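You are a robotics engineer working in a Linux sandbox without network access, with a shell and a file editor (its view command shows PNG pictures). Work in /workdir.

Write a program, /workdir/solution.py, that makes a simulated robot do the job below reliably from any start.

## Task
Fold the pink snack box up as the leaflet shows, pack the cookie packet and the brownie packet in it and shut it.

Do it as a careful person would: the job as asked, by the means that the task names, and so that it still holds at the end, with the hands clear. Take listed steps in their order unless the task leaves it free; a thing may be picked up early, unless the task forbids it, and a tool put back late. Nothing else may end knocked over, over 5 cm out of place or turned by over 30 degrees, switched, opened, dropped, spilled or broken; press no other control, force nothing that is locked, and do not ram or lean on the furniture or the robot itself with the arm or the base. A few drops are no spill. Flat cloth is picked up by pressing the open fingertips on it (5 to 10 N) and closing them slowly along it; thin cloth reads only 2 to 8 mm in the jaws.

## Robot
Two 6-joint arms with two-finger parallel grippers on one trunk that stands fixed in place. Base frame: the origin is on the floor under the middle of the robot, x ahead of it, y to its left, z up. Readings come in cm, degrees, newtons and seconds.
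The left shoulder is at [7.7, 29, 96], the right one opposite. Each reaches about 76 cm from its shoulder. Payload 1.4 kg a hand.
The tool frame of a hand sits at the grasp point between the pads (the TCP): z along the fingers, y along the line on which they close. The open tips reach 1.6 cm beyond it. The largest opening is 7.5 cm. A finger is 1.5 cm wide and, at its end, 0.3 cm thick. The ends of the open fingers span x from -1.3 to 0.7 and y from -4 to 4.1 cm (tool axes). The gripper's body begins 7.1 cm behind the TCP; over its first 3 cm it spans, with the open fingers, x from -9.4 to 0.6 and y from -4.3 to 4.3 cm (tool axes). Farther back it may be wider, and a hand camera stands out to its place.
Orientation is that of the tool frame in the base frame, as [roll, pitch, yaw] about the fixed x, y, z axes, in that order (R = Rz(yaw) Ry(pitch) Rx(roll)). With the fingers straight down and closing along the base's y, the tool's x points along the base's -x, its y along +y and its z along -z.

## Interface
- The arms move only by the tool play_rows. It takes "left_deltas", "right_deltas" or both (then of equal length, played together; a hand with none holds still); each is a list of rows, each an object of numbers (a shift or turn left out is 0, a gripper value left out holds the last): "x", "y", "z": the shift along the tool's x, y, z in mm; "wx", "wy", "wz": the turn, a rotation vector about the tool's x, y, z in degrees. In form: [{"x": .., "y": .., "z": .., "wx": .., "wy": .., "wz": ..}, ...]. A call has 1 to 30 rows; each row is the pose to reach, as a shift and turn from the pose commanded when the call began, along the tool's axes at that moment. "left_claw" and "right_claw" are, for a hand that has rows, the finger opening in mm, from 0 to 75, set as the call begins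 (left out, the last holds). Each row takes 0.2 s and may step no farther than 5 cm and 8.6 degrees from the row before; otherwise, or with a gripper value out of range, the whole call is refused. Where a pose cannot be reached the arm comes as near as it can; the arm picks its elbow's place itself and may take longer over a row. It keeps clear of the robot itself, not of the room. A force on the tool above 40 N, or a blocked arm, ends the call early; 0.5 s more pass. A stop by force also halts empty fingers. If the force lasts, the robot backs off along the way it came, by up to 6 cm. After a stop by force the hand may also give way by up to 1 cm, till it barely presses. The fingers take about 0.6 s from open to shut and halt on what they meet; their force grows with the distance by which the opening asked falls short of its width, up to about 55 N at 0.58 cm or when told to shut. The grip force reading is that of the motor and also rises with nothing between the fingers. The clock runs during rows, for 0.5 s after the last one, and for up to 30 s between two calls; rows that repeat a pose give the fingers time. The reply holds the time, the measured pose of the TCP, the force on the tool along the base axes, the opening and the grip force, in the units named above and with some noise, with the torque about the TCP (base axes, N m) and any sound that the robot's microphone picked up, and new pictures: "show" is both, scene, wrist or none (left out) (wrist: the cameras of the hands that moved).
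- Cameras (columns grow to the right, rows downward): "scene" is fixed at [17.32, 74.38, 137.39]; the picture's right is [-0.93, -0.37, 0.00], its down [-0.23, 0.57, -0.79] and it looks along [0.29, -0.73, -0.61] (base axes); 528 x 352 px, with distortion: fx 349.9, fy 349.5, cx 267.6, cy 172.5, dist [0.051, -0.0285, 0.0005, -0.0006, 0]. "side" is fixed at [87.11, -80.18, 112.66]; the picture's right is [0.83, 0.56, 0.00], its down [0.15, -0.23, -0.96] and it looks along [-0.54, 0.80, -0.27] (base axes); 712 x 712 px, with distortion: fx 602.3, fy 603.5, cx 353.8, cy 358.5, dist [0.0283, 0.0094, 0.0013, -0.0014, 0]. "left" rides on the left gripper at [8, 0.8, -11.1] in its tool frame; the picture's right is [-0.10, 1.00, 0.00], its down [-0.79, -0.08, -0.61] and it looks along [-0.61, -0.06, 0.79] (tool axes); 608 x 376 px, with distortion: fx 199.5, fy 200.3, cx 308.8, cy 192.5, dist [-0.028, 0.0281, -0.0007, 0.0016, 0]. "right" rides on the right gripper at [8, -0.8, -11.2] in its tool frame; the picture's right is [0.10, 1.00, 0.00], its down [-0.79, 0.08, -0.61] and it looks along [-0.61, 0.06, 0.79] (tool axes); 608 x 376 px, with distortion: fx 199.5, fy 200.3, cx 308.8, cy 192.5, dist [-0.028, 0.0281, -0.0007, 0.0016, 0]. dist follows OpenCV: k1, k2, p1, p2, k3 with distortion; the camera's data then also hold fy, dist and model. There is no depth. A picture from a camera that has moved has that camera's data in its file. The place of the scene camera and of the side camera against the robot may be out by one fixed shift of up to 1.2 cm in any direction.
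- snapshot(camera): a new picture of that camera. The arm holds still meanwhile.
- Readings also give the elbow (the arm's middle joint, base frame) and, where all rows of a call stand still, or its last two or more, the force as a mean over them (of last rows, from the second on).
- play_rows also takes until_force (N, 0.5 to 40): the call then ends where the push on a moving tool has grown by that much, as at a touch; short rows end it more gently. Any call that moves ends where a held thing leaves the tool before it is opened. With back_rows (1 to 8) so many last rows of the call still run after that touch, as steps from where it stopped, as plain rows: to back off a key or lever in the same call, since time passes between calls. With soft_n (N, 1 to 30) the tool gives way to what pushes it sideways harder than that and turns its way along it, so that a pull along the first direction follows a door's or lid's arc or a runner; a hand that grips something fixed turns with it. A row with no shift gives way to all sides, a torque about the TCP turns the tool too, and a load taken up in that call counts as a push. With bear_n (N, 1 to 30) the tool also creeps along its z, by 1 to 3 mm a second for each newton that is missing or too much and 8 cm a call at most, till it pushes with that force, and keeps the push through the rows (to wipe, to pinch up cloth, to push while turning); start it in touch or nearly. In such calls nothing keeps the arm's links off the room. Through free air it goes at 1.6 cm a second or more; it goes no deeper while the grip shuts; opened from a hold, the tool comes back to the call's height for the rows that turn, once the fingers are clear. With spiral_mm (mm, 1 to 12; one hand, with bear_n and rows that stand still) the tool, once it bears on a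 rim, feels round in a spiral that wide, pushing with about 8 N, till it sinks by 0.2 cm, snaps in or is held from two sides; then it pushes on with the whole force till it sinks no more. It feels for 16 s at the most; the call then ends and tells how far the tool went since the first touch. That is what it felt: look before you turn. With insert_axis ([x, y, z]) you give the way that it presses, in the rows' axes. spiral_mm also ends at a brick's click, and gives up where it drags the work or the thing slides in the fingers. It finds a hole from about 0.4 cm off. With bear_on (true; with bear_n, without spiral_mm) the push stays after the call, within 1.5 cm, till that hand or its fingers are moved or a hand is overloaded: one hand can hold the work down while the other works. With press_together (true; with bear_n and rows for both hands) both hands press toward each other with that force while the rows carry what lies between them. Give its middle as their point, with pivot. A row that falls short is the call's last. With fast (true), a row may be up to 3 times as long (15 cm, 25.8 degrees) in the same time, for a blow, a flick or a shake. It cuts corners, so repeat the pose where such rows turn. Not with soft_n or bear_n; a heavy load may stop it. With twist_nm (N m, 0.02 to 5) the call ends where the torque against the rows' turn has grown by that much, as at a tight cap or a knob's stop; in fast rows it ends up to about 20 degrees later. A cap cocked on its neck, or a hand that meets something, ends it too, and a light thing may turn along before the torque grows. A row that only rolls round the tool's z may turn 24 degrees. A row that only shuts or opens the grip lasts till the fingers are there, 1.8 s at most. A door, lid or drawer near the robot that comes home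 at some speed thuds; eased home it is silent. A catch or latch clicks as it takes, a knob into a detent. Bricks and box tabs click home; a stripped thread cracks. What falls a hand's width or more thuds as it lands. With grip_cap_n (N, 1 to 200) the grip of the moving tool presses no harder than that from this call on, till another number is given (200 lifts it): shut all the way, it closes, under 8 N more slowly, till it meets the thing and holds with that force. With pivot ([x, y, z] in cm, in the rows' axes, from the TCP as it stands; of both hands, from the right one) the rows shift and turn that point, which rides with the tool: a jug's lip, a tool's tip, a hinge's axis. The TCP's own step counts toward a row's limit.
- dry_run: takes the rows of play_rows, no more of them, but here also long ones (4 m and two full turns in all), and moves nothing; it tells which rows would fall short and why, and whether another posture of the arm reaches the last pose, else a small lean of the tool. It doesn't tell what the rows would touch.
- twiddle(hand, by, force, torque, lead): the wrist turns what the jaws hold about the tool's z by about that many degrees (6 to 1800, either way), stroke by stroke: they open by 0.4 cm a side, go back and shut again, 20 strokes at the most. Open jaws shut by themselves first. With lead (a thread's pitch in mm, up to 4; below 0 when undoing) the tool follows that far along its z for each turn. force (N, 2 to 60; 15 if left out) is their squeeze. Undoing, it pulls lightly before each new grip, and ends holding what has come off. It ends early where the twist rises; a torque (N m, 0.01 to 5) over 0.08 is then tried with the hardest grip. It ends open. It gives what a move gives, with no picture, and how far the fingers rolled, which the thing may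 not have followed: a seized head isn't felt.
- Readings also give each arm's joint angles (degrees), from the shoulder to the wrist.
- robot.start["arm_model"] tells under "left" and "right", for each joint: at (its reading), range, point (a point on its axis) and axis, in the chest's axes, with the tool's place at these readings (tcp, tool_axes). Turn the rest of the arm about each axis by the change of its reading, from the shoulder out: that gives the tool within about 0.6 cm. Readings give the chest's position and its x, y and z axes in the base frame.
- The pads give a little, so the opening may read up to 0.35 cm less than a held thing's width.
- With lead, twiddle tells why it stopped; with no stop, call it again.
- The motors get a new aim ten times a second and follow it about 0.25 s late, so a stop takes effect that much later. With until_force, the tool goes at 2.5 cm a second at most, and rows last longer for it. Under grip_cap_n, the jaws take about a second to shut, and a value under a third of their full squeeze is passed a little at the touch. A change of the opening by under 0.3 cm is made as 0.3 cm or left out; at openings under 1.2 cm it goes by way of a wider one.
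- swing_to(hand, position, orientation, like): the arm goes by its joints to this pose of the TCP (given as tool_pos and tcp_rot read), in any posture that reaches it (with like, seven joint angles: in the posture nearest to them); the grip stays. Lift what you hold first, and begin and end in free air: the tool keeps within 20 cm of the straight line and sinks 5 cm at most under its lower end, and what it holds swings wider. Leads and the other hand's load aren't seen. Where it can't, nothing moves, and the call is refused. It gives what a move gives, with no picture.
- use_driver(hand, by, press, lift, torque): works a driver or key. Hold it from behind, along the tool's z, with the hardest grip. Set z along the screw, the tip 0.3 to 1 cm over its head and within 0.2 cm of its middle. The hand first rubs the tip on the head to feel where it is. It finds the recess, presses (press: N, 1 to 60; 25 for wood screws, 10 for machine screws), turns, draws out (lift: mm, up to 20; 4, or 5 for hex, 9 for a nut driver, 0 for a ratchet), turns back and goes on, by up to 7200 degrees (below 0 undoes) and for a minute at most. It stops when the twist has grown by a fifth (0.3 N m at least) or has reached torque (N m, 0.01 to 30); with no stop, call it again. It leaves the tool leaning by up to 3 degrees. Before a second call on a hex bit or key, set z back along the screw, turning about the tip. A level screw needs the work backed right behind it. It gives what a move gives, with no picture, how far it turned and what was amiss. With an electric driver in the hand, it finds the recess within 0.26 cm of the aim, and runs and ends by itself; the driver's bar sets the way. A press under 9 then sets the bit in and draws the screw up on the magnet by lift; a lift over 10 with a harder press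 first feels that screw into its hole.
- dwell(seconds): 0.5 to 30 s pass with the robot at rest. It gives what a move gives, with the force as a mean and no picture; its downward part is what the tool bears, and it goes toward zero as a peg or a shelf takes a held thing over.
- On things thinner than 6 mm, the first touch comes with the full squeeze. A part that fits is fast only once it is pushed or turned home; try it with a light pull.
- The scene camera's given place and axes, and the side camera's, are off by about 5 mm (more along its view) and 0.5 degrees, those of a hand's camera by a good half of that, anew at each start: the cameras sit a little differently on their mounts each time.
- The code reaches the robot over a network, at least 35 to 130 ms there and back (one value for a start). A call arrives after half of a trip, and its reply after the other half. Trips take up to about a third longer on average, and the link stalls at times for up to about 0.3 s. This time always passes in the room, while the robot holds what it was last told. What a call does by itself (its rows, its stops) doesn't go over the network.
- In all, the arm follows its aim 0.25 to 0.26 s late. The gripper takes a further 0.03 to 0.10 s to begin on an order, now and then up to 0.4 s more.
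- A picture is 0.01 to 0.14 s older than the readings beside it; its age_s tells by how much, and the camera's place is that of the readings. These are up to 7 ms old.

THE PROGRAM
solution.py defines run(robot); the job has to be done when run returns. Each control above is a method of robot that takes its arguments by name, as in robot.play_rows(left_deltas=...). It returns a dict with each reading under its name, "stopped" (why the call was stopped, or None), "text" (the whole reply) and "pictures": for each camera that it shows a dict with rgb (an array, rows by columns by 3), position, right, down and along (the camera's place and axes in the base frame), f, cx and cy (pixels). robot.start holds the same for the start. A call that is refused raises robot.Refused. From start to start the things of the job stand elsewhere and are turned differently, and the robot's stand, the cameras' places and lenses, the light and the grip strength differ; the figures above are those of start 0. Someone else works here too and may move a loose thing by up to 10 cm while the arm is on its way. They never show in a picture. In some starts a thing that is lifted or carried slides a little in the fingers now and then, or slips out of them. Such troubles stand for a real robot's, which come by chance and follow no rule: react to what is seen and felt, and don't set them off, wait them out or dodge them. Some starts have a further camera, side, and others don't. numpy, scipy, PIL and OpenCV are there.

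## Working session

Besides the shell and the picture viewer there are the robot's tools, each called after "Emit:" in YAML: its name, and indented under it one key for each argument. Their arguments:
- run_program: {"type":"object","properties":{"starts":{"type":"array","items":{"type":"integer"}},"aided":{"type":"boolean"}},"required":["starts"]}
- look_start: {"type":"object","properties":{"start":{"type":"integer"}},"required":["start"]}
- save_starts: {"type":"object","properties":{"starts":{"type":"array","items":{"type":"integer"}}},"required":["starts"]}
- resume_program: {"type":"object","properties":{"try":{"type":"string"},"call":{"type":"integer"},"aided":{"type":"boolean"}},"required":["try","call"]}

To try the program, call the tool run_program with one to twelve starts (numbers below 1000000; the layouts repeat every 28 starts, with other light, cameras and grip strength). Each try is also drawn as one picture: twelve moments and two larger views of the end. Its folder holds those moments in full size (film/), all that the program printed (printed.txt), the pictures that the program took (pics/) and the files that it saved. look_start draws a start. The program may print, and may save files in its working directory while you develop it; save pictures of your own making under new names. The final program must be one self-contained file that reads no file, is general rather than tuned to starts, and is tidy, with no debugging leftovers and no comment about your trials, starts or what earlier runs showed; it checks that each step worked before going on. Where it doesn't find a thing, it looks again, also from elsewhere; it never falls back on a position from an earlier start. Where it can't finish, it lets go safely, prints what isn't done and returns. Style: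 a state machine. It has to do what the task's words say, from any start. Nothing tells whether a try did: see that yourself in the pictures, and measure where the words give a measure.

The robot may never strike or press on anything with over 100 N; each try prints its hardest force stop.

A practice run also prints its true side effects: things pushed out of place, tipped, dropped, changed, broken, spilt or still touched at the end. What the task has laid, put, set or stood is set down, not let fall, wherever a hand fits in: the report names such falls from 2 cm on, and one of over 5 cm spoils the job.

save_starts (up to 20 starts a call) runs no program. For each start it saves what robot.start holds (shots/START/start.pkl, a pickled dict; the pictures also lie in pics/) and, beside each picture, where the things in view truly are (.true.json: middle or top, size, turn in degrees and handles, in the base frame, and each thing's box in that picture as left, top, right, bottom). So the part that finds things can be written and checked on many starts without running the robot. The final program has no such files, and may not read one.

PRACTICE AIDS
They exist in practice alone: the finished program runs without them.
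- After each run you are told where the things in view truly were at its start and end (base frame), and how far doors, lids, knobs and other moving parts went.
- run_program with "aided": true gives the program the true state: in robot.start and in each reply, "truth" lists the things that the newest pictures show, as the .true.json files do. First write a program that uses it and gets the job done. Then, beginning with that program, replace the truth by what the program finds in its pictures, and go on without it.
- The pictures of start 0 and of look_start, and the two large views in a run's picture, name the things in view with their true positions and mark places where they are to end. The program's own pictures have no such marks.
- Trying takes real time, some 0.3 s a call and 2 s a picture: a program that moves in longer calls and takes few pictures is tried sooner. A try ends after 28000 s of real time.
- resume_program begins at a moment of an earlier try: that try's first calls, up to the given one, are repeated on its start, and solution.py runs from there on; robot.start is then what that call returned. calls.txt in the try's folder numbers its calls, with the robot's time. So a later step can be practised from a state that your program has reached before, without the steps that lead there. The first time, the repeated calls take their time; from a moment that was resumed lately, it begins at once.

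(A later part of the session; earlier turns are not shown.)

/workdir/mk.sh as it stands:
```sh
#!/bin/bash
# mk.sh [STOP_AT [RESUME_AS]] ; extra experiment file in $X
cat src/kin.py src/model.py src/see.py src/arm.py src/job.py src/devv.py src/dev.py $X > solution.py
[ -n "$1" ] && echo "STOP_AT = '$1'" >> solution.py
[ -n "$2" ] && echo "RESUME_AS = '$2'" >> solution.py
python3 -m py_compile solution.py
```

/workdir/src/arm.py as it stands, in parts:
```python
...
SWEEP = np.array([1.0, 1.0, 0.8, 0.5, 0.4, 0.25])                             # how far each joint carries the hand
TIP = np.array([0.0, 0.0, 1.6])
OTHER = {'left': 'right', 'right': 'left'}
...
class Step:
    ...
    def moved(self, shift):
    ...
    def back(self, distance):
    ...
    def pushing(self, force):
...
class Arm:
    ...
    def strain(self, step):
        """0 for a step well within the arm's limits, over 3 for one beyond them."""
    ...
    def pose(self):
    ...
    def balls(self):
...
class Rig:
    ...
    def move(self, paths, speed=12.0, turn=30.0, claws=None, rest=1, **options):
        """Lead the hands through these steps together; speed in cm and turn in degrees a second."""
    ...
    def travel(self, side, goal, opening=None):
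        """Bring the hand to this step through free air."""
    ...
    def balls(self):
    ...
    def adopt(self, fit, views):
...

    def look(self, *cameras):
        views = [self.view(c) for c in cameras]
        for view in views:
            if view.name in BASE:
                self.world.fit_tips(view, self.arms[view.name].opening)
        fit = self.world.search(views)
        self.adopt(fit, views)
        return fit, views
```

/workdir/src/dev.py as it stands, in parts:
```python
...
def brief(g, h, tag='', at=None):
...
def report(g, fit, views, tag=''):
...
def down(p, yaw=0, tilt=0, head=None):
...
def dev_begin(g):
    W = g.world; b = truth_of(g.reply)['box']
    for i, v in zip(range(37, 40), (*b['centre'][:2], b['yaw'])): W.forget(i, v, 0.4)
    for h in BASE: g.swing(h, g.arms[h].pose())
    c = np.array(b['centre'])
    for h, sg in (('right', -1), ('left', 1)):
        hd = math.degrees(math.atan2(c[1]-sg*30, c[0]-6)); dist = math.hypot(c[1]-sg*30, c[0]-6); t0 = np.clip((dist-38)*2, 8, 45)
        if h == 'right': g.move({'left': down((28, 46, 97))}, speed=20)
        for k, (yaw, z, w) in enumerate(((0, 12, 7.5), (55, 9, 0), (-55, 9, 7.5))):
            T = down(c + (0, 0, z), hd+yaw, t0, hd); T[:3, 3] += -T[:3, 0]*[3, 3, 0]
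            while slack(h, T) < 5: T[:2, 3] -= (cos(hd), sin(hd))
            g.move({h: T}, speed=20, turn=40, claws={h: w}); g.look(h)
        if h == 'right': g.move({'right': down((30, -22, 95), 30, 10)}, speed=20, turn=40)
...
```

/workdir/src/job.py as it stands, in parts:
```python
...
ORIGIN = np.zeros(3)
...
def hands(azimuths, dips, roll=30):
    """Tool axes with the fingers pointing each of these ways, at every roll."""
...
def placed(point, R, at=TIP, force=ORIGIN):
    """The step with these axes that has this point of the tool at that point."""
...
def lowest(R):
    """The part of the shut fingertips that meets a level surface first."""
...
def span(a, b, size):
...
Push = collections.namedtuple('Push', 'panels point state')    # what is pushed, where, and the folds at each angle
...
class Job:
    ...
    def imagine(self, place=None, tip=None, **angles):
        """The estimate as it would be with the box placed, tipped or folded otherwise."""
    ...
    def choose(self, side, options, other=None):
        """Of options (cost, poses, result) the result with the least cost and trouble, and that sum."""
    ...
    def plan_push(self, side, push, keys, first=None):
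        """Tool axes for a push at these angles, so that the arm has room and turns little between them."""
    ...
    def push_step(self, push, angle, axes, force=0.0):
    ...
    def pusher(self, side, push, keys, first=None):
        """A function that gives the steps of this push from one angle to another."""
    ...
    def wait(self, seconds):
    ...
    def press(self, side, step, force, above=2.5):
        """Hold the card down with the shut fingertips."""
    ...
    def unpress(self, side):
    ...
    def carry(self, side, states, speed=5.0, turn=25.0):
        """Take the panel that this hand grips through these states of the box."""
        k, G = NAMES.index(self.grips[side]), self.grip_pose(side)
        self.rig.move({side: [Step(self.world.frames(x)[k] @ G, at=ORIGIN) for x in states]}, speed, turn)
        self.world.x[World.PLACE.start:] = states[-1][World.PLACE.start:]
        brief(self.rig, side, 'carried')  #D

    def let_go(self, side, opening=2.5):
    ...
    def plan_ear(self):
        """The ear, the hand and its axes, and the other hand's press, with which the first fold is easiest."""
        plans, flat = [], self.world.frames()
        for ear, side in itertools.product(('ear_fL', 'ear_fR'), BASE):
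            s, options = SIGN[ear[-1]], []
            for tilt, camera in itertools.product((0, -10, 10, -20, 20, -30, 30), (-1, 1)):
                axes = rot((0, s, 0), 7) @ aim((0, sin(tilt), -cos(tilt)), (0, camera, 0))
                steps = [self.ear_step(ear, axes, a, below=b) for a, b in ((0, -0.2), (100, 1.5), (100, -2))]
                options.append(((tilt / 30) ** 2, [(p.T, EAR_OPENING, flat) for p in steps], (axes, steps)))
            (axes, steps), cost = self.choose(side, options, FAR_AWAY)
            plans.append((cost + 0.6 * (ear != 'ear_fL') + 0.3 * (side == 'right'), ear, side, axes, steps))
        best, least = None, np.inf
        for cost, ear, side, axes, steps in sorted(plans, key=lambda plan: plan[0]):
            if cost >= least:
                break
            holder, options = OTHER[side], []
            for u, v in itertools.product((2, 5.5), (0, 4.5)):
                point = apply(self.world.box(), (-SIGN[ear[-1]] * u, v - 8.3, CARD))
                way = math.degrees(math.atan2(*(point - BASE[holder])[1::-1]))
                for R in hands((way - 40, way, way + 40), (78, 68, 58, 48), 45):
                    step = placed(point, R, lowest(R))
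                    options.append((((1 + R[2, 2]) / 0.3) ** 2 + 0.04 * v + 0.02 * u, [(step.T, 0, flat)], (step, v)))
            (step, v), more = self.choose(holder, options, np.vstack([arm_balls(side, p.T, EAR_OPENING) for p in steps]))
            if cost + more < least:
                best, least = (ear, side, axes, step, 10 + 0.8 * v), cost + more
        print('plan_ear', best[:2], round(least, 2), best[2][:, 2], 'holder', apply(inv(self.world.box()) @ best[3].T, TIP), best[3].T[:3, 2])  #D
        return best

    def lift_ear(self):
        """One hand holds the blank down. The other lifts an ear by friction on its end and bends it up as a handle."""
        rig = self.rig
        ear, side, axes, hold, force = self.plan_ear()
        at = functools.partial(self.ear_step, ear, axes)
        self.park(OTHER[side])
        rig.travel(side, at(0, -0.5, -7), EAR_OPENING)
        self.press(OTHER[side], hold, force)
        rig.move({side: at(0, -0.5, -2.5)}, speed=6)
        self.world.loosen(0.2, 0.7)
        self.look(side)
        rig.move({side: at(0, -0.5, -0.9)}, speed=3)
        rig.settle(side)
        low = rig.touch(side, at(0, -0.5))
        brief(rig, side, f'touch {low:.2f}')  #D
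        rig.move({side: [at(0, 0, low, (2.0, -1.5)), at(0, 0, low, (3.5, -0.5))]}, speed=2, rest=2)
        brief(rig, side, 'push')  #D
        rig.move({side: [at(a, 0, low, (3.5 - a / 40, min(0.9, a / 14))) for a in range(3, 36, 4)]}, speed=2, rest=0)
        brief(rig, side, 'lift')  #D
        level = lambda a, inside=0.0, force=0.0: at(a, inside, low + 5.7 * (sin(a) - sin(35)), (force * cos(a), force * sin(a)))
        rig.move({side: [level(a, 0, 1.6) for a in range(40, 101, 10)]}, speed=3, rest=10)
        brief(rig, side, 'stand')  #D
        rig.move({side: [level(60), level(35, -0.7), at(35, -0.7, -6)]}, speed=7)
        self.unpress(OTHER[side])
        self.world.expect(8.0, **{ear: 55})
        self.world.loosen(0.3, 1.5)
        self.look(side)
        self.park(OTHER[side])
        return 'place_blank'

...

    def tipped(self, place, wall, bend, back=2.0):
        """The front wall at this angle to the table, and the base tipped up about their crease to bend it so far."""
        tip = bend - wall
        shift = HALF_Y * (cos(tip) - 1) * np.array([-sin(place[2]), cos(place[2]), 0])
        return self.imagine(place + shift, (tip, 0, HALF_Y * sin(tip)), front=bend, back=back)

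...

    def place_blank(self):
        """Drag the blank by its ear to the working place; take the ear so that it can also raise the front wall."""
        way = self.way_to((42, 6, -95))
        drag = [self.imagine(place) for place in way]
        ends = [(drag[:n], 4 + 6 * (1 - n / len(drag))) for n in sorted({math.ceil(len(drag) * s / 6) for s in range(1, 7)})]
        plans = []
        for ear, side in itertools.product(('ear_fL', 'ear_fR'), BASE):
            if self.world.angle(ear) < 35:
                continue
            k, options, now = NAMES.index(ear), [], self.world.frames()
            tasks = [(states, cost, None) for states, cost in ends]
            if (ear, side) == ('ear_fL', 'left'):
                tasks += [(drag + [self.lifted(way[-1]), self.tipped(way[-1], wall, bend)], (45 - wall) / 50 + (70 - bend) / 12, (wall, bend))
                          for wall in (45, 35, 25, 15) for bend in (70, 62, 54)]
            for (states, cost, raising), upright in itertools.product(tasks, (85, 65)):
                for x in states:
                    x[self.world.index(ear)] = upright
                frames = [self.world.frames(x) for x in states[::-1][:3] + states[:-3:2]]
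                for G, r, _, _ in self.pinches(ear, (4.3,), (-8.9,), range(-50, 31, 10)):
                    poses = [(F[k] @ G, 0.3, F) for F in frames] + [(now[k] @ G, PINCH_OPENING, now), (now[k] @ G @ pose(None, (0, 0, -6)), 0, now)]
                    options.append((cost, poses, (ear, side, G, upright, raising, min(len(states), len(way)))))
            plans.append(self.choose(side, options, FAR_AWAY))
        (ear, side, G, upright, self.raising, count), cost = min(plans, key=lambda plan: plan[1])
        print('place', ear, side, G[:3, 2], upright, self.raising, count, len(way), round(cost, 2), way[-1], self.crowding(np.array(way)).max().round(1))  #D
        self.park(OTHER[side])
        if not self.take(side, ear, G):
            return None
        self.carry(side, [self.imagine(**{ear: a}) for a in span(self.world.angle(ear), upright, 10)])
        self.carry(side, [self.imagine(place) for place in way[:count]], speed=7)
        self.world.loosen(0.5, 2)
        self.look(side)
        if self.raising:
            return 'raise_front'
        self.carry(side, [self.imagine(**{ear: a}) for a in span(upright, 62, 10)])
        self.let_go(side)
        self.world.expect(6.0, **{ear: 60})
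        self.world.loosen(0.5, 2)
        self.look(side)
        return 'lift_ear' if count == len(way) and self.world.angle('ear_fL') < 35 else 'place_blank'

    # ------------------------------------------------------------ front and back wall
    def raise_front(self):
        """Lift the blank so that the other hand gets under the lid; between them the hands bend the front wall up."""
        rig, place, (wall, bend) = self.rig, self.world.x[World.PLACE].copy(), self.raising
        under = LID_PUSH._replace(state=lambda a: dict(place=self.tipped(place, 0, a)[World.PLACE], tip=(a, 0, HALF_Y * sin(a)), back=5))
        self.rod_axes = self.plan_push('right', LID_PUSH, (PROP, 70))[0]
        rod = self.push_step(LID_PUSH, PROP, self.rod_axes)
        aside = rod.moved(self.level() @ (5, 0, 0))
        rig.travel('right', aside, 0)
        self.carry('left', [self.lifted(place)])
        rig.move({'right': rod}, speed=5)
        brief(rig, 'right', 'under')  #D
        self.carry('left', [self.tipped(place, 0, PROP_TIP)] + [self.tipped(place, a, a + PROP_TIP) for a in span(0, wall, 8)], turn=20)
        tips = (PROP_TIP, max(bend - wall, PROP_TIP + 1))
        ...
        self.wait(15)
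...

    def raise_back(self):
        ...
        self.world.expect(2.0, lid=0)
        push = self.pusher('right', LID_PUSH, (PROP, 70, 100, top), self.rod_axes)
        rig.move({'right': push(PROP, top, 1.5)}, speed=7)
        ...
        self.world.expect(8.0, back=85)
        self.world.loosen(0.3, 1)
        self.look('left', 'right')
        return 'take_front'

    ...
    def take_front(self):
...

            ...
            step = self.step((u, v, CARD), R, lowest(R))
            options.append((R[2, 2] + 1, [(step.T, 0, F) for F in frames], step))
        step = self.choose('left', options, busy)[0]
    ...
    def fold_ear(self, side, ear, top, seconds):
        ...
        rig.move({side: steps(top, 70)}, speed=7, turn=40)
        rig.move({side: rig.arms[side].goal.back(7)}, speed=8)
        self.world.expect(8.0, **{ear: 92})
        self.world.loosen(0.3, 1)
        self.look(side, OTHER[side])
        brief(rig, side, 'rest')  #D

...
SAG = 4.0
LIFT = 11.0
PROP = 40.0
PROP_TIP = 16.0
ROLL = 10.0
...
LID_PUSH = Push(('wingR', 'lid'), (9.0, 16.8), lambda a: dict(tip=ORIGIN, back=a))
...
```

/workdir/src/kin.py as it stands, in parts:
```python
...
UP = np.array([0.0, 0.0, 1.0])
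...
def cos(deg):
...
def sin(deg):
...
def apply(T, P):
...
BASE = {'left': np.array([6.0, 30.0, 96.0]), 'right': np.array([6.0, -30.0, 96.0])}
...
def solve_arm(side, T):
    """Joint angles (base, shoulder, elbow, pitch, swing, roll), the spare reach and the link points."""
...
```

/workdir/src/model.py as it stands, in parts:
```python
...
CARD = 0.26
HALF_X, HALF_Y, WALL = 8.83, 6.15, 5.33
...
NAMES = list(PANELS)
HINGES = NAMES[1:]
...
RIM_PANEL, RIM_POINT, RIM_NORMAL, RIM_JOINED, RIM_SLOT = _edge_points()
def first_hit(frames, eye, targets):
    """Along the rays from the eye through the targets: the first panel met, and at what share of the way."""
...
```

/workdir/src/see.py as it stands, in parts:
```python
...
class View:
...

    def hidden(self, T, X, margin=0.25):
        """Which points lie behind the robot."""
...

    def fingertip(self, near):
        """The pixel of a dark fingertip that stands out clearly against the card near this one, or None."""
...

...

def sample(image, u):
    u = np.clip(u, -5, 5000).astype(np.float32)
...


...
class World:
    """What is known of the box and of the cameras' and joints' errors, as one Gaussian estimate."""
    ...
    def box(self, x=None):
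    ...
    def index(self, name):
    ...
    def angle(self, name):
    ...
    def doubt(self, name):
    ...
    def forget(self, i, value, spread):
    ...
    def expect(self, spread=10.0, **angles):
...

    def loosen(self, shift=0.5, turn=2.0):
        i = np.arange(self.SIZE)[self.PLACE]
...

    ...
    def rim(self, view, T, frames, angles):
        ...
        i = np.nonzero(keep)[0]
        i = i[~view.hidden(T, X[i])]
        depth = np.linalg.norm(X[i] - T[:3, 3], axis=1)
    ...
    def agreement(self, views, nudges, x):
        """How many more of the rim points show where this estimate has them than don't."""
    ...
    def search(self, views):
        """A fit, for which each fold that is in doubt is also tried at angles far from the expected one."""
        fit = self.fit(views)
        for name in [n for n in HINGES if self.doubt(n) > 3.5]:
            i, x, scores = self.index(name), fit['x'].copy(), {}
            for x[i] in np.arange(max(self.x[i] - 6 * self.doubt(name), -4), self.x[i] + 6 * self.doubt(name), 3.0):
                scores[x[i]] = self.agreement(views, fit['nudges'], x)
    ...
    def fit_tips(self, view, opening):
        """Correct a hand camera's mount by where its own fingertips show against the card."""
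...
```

View /workdir/v/a.png

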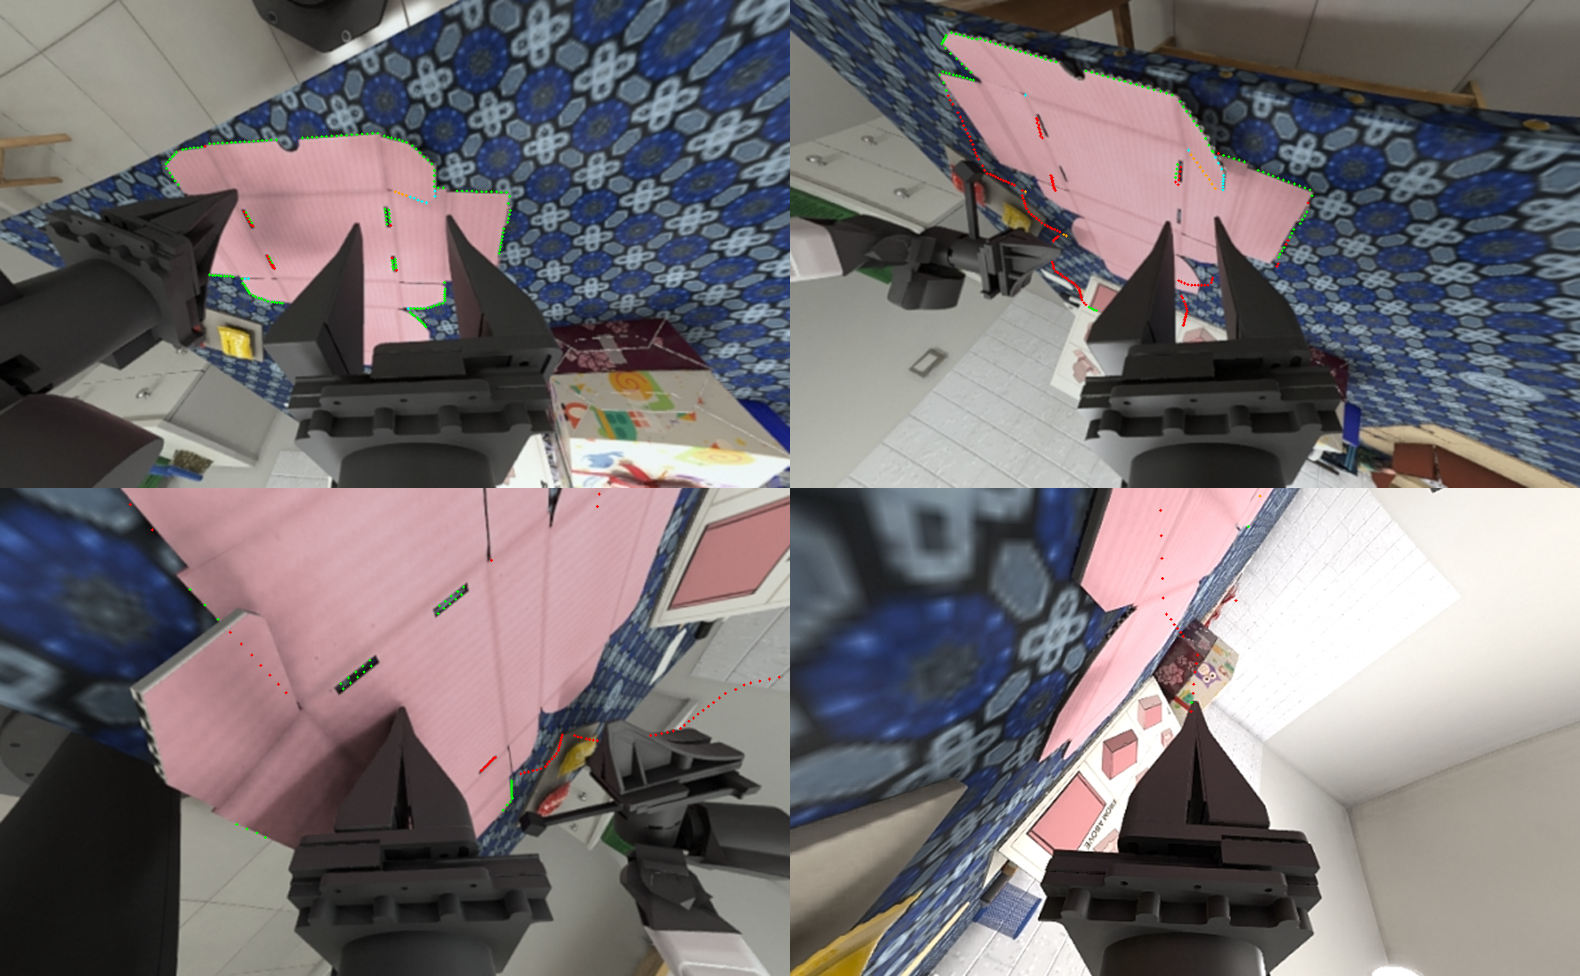

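```bash
cd /workdir; python3 - <<'E'
s=open('src/see.py').read()
s=s.replace('''    def loosen(self''','''    def suppose(self, x, toward=None):
        """Take this state of the box, which may also lie some way toward another."""
        self.x[self.PLACE.start:] = x[self.PLACE.start:]
        if toward is not None:
            self.P = self.P + np.outer(toward - x, toward - x)

    def level(self):
        """The box stands flat on the table."""
        for i in range(self.TIP.start, self.TIP.stop):
            self.forget(i, 0, 0.01)

    def loosen(self''')
s=s.replace('''                fit = self.fit(views)
        return fit
''','''                fit = self.fit(views)
        fit['score'] = self.agreement(views, fit['nudges'], fit['x'])
        return fit
''')
open('src/see.py','w').write(s)
s=open('src/arm.py').read()
a=s.index("    def look(self, *cameras):")
s=s[:a]+'''    def look(self, *cameras, otherwise=()):
        """Take pictures and fit the estimate to them, starting from it and from each of these other states."""
        views, world = [self.view(c) for c in cameras], self.world
        for view in views:
            if view.name in BASE:
                world.fit_tips(view, self.arms[view.name].opening)
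        x, P, fits = world.x, world.P, []
        for state in (x, *otherwise):
            world.x, world.P = x.copy(), P.copy()
            world.suppose(state)
            fits.append(world.search(views))
        fit = max(fits, key=lambda fit: fit['score'])
        if fit['share'] < 0.7:
            world.x, world.P = fit['x'].copy(), P.copy()
            world.loosen(1.5, 5)
            world.expect(8.0, **{n: world.angle(n) for n in HINGES if world.doubt(n) > 0.3})
            again = world.search(views)
            fit = again if again['score'] > fit['score'] + 8 else fit
        self.adopt(fit, views)
        return fit, views
'''
open('src/arm.py','w').write(s)

s=open('src/job.py').read()
s=s.replace('''    def look(self, *cameras):
        fit, views = self.rig.look(*cameras)
        report(self.rig, fit, views)  #D
        return fit
''','''    def look(self, *cameras, otherwise=()):
        fit, views = self.rig.look(*cameras, otherwise=otherwise)
        report(self.rig, fit, views)  #D
        return fit

    def survey(self, side, names, otherwise=()):
        """Bring this hand's camera to where it sees these panels well, and look."""
        rig, frames = self.rig, self.world.frames()
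        arm, ks = rig.arms[side], [NAMES.index(n) for n in names]
        mine = np.isin(RIM_PANEL, ks)
        F = frames[RIM_PANEL[mine]]
        X = np.einsum('nij,nj->ni', F[:, :3, :3], RIM_POINT[mine])[::3] + F[::3, :3, 3]
        middle, lens, options = X.mean(0), self.world.lens[side][:3, 3], []
        now = solve_arm(side, arm.goal.T)[0]
        for R in hands(range(0, 360, 45), (80, 62, 45), 45):
            eye = middle - R @ (-0.25, 0, 0.97) * 23
            T = pose(R, eye - R @ lens)
            if arm.strain(T) < 0.5:
                seen = (first_hit(frames, eye, X)[1] > 0.96) & ~hidden(rig.arms[OTHER[side]].balls(), eye, X)
                turn = np.linalg.norm((solve_arm(side, T)[0] - now) * SWEEP)
                options.append((3 * (1 - seen.mean()) + (turn / 60) ** 2 + R[2, 2] + 1, [(T, arm.opening, frames)], T))
        rig.travel(side, self.choose(side, options)[0])
        return self.look(side, otherwise=otherwise)
''')
a=s.index("        rig.move({side: [at(a, 0, low, (3.5 - a / 40"); b=s.index("        self.unpress(OTHER[side])\n        self.world.expect(8.0, **{ear: 55})")
s=s[:a]+'''        rig.move({side: [at(a, 0, low, (3.5 - a / 40, min(0.9, a / 14))) for a in range(3, 52, 4)]}, speed=2, rest=3)
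        brief(rig, side, 'lift')  #D
        rig.move({side: [at(40, -0.6, low), at(25, -1.0, low), at(22, -0.9, low + 1.4)]}, speed=4)
        brief(rig, side, 'off')  #D
        rig.move({side: at(22, 0, low + 1.4, (2.5, 0))}, speed=2, rest=2)
        rig.move({side: [at(a, 0, low + 1.4, (max(3.3 - a / 25, 0), 0.9)) for a in range(26, 103, 4)]}, speed=3, rest=10)
        brief(rig, side, 'stand')  #D
        rig.move({side: [at(a, 0, low + 1.4) for a in (85, 70, 55)] + [at(45, -0.8, 0), at(45, -0.8, -5)]}, speed=7)
'''+s[b:]
s=s.replace("options.append((((1 + R[2, 2]) / 0.3) ** 2 + 0.04 * v + 0.02 * u, [(step.T, 0, flat)], (step, v)))","options.append((((1 + R[2, 2]) / 0.3) ** 2 + 0.04 * v + 0.02 * u, [(step.pushing(-12 * UP), 0, flat)], (step, v)))")
s=s.replace("for u, v in itertools.product((2, 5.5), (0, 4.5)):","for u, v in itertools.product((2, 5.5), (0, 4.5, 8)):").replace("10 + 0.8 * v","10 + 0.6 * v")
a=s.index("    def tipped("); b=s.index("    def place_blank(")
s=s[:a]+'''    def flat_place(self):
        """Where the box would lie with its front crease set down."""
        crease = apply(self.world.box(), (0, -HALF_Y, 0)) + HALF_Y * self.level()[:, 1]
        return np.array([*crease[:2], self.world.x[World.PLACE][2]])

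    def tipped(self, place, tip, front, back=2.0):
        """The base tipped up about the front crease, or about the front wall's free edge where that is lower."""
        raised = max(tip - front, 0)
        shift = (HALF_Y * (cos(tip) - 1) + WALL * (cos(raised) - 1)) * np.array([-sin(place[2]), cos(place[2]), 0])
        return self.imagine(place + shift, (tip, 0, HALF_Y * sin(tip) + WALL * sin(raised)), front=front, back=back)

'''+s[b:]
a=s.index("                tasks += [(drag + [self.lifted"); b=s.index("                for x in states:\n                    x[self.world.index(ear)] = upright")
s=s[:a]+'''                tasks.append((drag + [self.tipped(way[-1], LIFT_TIP, -SAG)], 0, True))
            for (states, cost, raising), upright in itertools.product(tasks, (85, 65)):
'''+s[b:]
s=s.replace("tasks = [(states, cost, None) for","tasks = [(states, cost, False) for").replace("range(-50, 31, 10)):\n                    poses","range(-40, 31, 7)):\n                    poses").replace("options.append((cost, poses, (ear, side, G, upright, raising","options.append((cost + (85 - upright) / 100, poses, (ear, side, G, upright, raising")
s=s.replace("self.raising, count), cost","raising, count), cost").replace("upright, self.raising, count, len(way)","upright, raising, count, len(way)").replace("        if self.raising:\n            return 'raise_front'","        if raising:\n            return 'prop_lid'")
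a=s.index("    def raise_front("); b=s.index("        push = self.pusher('right', LID_PUSH, (PROP, 70, 100, top)")
s=s[:a]+'''    def prop_lid(self):
        """Tip the blank up by its ear, put the right hand's fingers under the lid and set the blank down on them."""
        rig, place = self.rig, self.flat_place()
        self.rod_axes = self.plan_push('right', LID_PUSH, (PROP, 70))[0]
        self.rod = self.push_step(LID_PUSH, PROP, self.rod_axes)
        rig.travel('right', self.rod.moved(self.level() @ (5, 0, 0)), 0)
        self.carry('left', [self.tipped(place, a, -SAG, -2) for a in span(0, LIFT_TIP, 6)])
        rig.move({'right': self.rod}, speed=5)
        brief(rig, 'right', 'under')  #D
        self.carry('left', [self.tipped(place, PROP_TIP, 0)])
        self.carry('left', [self.imagine(ear_fL=a) for a in span(self.world.angle('ear_fL'), 60, 8)])
        self.let_go('left')
        self.world.suppose(self.tipped(place, PROP_TIP, -2), self.tipped(place, PROP_TIP + 3, -2))
        self.world.expect(6.0, ear_fL=58)
        self.world.expect(1.5, front=-2, back=2)
        self.world.loosen(0.5, 2)
        self.survey('left', ('front', 'base'), [self.tipped(place, 0, 0, 0)])
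        return 'raise_front' if self.world.x[World.TIP][0] > PROP_TIP / 2 else None

    def raise_front(self):
        """With the front wall held flat, raise the rest of the blank nearly upright, so that their crease takes the bend."""
        rig, place, options = self.rig, self.flat_place(), []
        bent = lambda a: self.tipped(place, a, a, 5)
        for u, top in itertools.product((-3, 0, 3), (85, 75, 65)):
            frames = self.world.frames(bent(top)), self.world.frames()
            for R in hands((30, 50, 70, 90, 110), (75, 65, 55, 45), 30):
                step = placed(apply(frames[0][1], (u, -8.4, CARD)), self.level() @ R, lowest(R))
                poses = [(step.pushing(-11 * UP), 0, frames[0]), (step.moved(3 * UP), 0, frames[1])]
                options.append(((85 - top) / 20 + (R[2, 2] + 1) * 2, poses, (step, top)))
        (step, top), _ = self.choose('left', options)
        self.press('left', step, 11, 4)
        tilt = Push(LID_PUSH.panels, LID_PUSH.point, lambda a: dict(place=bent(a)[World.PLACE], tip=bent(a)[World.TIP], front=a, back=5))
        self.world.suppose(bent(top))
        push = self.pusher('right', tilt, span(PROP_TIP, top, 30), self.rod_axes)
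        rig.move({'right': push(PROP_TIP + 2, top, 0.8)}, speed=8)
        brief(rig, 'right', f'tipped {top}')  #D
        self.wait(15)
        rig.move({'right': push(top, PROP_TIP + 5) + [self.rod]}, speed=9)
        free = rig.arms['left'].goal.pushing(ORIGIN)
        rig.move({'left': [free, free.moved(self.level() @ (0, 0.4, 2.0))]}, speed=1.5)
        rig.move({'left': free.moved(self.level() @ (0, 1.5, 6.0))}, speed=5)
        rest = 0.55 * top + 8
        self.world.suppose(self.tipped(place, PROP_TIP + 3, rest), self.tipped(place, PROP_TIP + 6, rest))
        self.world.expect(6.0, front=rest)
        self.world.loosen(0.7, 2.5)
        self.survey('left', ('front', 'base'))
        return 'raise_back'

    def raise_back(self):
        """With the base held down, swing the lid well over the top so that the back wall stays up."""
        rig, place, options = self.rig, self.flat_place(), []
        for (u, v), top in itertools.product(((-4, 0), (-6, 0), (-4, -2)), (145, 135, 125)):
            frames = [self.frames(place=place, tip=ORIGIN, back=a) for a in (top, top - 15)]
            for R in hands((0, 20, 45, 70), (65, 55, 45, 35), 30):
                step = placed(apply(frames[0][0], (u, v, CARD)), self.level() @ R, lowest(R))
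                poses = [(step.pushing(-11 * UP), 0, F) for F in frames]
                options.append(((145 - top) / 20 + 0.15 * (R[2, 2] + 0.9) / 0.2 - 0.1 * v, poses, (step, top)))
        (step, top), cost = self.choose('left', options)
        self.press('left', step, 11, 5.5)
        self.world.suppose(self.imagine(place))
        self.world.level()
        self.world.expect(4.0, back=PROP - 4)
        self.world.expect(2.0, lid=4)
        self.world.loosen(0.5, 2)
        self.look('left', 'scene')
        self.world.expect(2.0, lid=0)
'''+s[b:]
s=s.replace("        self.world.loosen(0.3, 1)\n        self.look('left', 'right')\n        return 'take_front'","        self.world.loosen(0.3, 1)\n        self.survey('right', ('front', 'back', 'ear_bR'))\n        return 'take_front'")
s=s.replace("options.append((R[2, 2] + 1, [(step.T, 0, F) for F in frames], step))","options.append((R[2, 2] + 1, [(step.pushing(-10 * UP), 0, F) for F in frames], step))")
s=s.replace("self.world.x[World.PLACE.start:] = states[-1][World.PLACE.start:]","self.world.suppose(states[-1])")
s=s.replace("""        rig.move({side: rig.arms[side].goal.back(7)}, speed=8)
        self.world.expect(8.0, **{ear: 92})
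        self.world.loosen(0.3, 1)
        self.look(side, OTHER[side])""","""        self.world.expect(8.0, **{ear: 92})
        self.world.loosen(0.3, 1)
        self.survey(side, (ear,))""")
s=s.replace("LIFT = 11.0\n","LIFT_TIP = 19.0\n").replace("PROP_TIP = 16.0","PROP_TIP = 14.0")
open('src/job.py','w').write(s)
s=open('src/see.py').read()
a=s.index("    def hidden(self"); b=s.index("    def fingertip(")
s=s[:a]+s[b:]
s=s.replace("def sample(image, u):",'''def hidden(balls, eye, X):
    """Which points lie behind these balls."""
    d, c = X - eye, balls[:, :3] - eye
    length = np.linalg.norm(d, axis=1, keepdims=True)
    along = (d / length) @ c.T
    across = (c * c).sum(1) - along ** 2
    reach = balls[:, 3] * 1.15 + 0.25
    return ((along > 3.0) & (along < length + 0.5 * reach) & (across < reach ** 2)).any(1)


def sample(image, u):''').replace("~view.hidden(T, X[i])","~hidden(view.balls, T[:3, 3], X[i])")
open('src/see.py','w').write(s)
d=open('src/dev.py').read()
d=d.replace("claws={h: w}); g.look(h)","claws={h: w}); g.look(h, *(['scene'] if (h, k) == ('right', 0) else []))")
d=d.replace("err)\n","err, f'tip {W.x[40]:.0f}/{b[\"tilt\"] if b else 0}' if W.x[40] > 1 else '')\n",1)
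open('src/dev.py','w').write(d)
E
./mk.sh; for s in 25 21; do (python3 fake.py $s 2>&1 | grep -v '^==' > /tmp/f$s.txt) & done; wait; cat /tmp/f25.txt /tmp/f21.txt
```

```text
plan_ear ('ear_fL', 'left') 0.12 [ 0.12  0.   -0.99] holder [ 5.47 -7.57  0.4 ] [ 0.21  0.03 -0.98]
place ear_fL left [ 1.   -0.03  0.  ] 85 True 2 2 0.23 [ 42.   6. -95.] 0.0
 plan prop_lid r cost 1.3 worst 0/2 0.9 strain 0.0 ball 48 gap 0.5 other [  9  66  74 -15 159  27]
 plan raise_front r cost 4.6 worst 0/4 3.2 strain 0.0 ball 48 gap -0.3 other [  8  69  70 -14 159  27]
 plan raise_back l cost 3.2 worst 0/2 2.0 strain 0.0 ball 48 gap 0.1 front [-40  27 138 -19  99  77]
 plan raise_back r cost 1.8 worst 0/4 0.9 strain 0.0 ball 48 gap 0.6 other [  9  66  75 -16 159  27]
shift to [ 44.   0. -90.]
side [ 0.    0.26 -0.97] -1 50
time 362 calls 168
plan_ear ('ear_fL', 'left') 0.12 [ 0.12  0.   -0.99] holder [ 4.85 -8.81  0.42] [-0.02  0.21 -0.98]
place ear_fL left [ 0.92 -0.39  0.  ] 85 True 2 2 0.31 [ 38.  13. -95.] 0.2
 plan raise_back l cost 3.2 worst 0/2 2.0 strain 0.0 ball 48 gap 0.1 front [-33  18 156 -29  95  83]
shift to [ 43.  13. -90.]
side [ 0.    0.37 -0.93] 0 50
time 363 calls 168
```

```bash
cd /workdir && wc -l src/*.py && ls runs | tail -5
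```

```text
  337 src/arm.py
  122 src/dev.py
   25 src/dev0.py
    8 src/devv.py
  639 src/job.py
  134 src/kin.py
  162 src/model.py
   67 src/rig0.py
  322 src/see.py
 1816 total
013_start28
014_start21
014_start53
015_start21
015_start53
```

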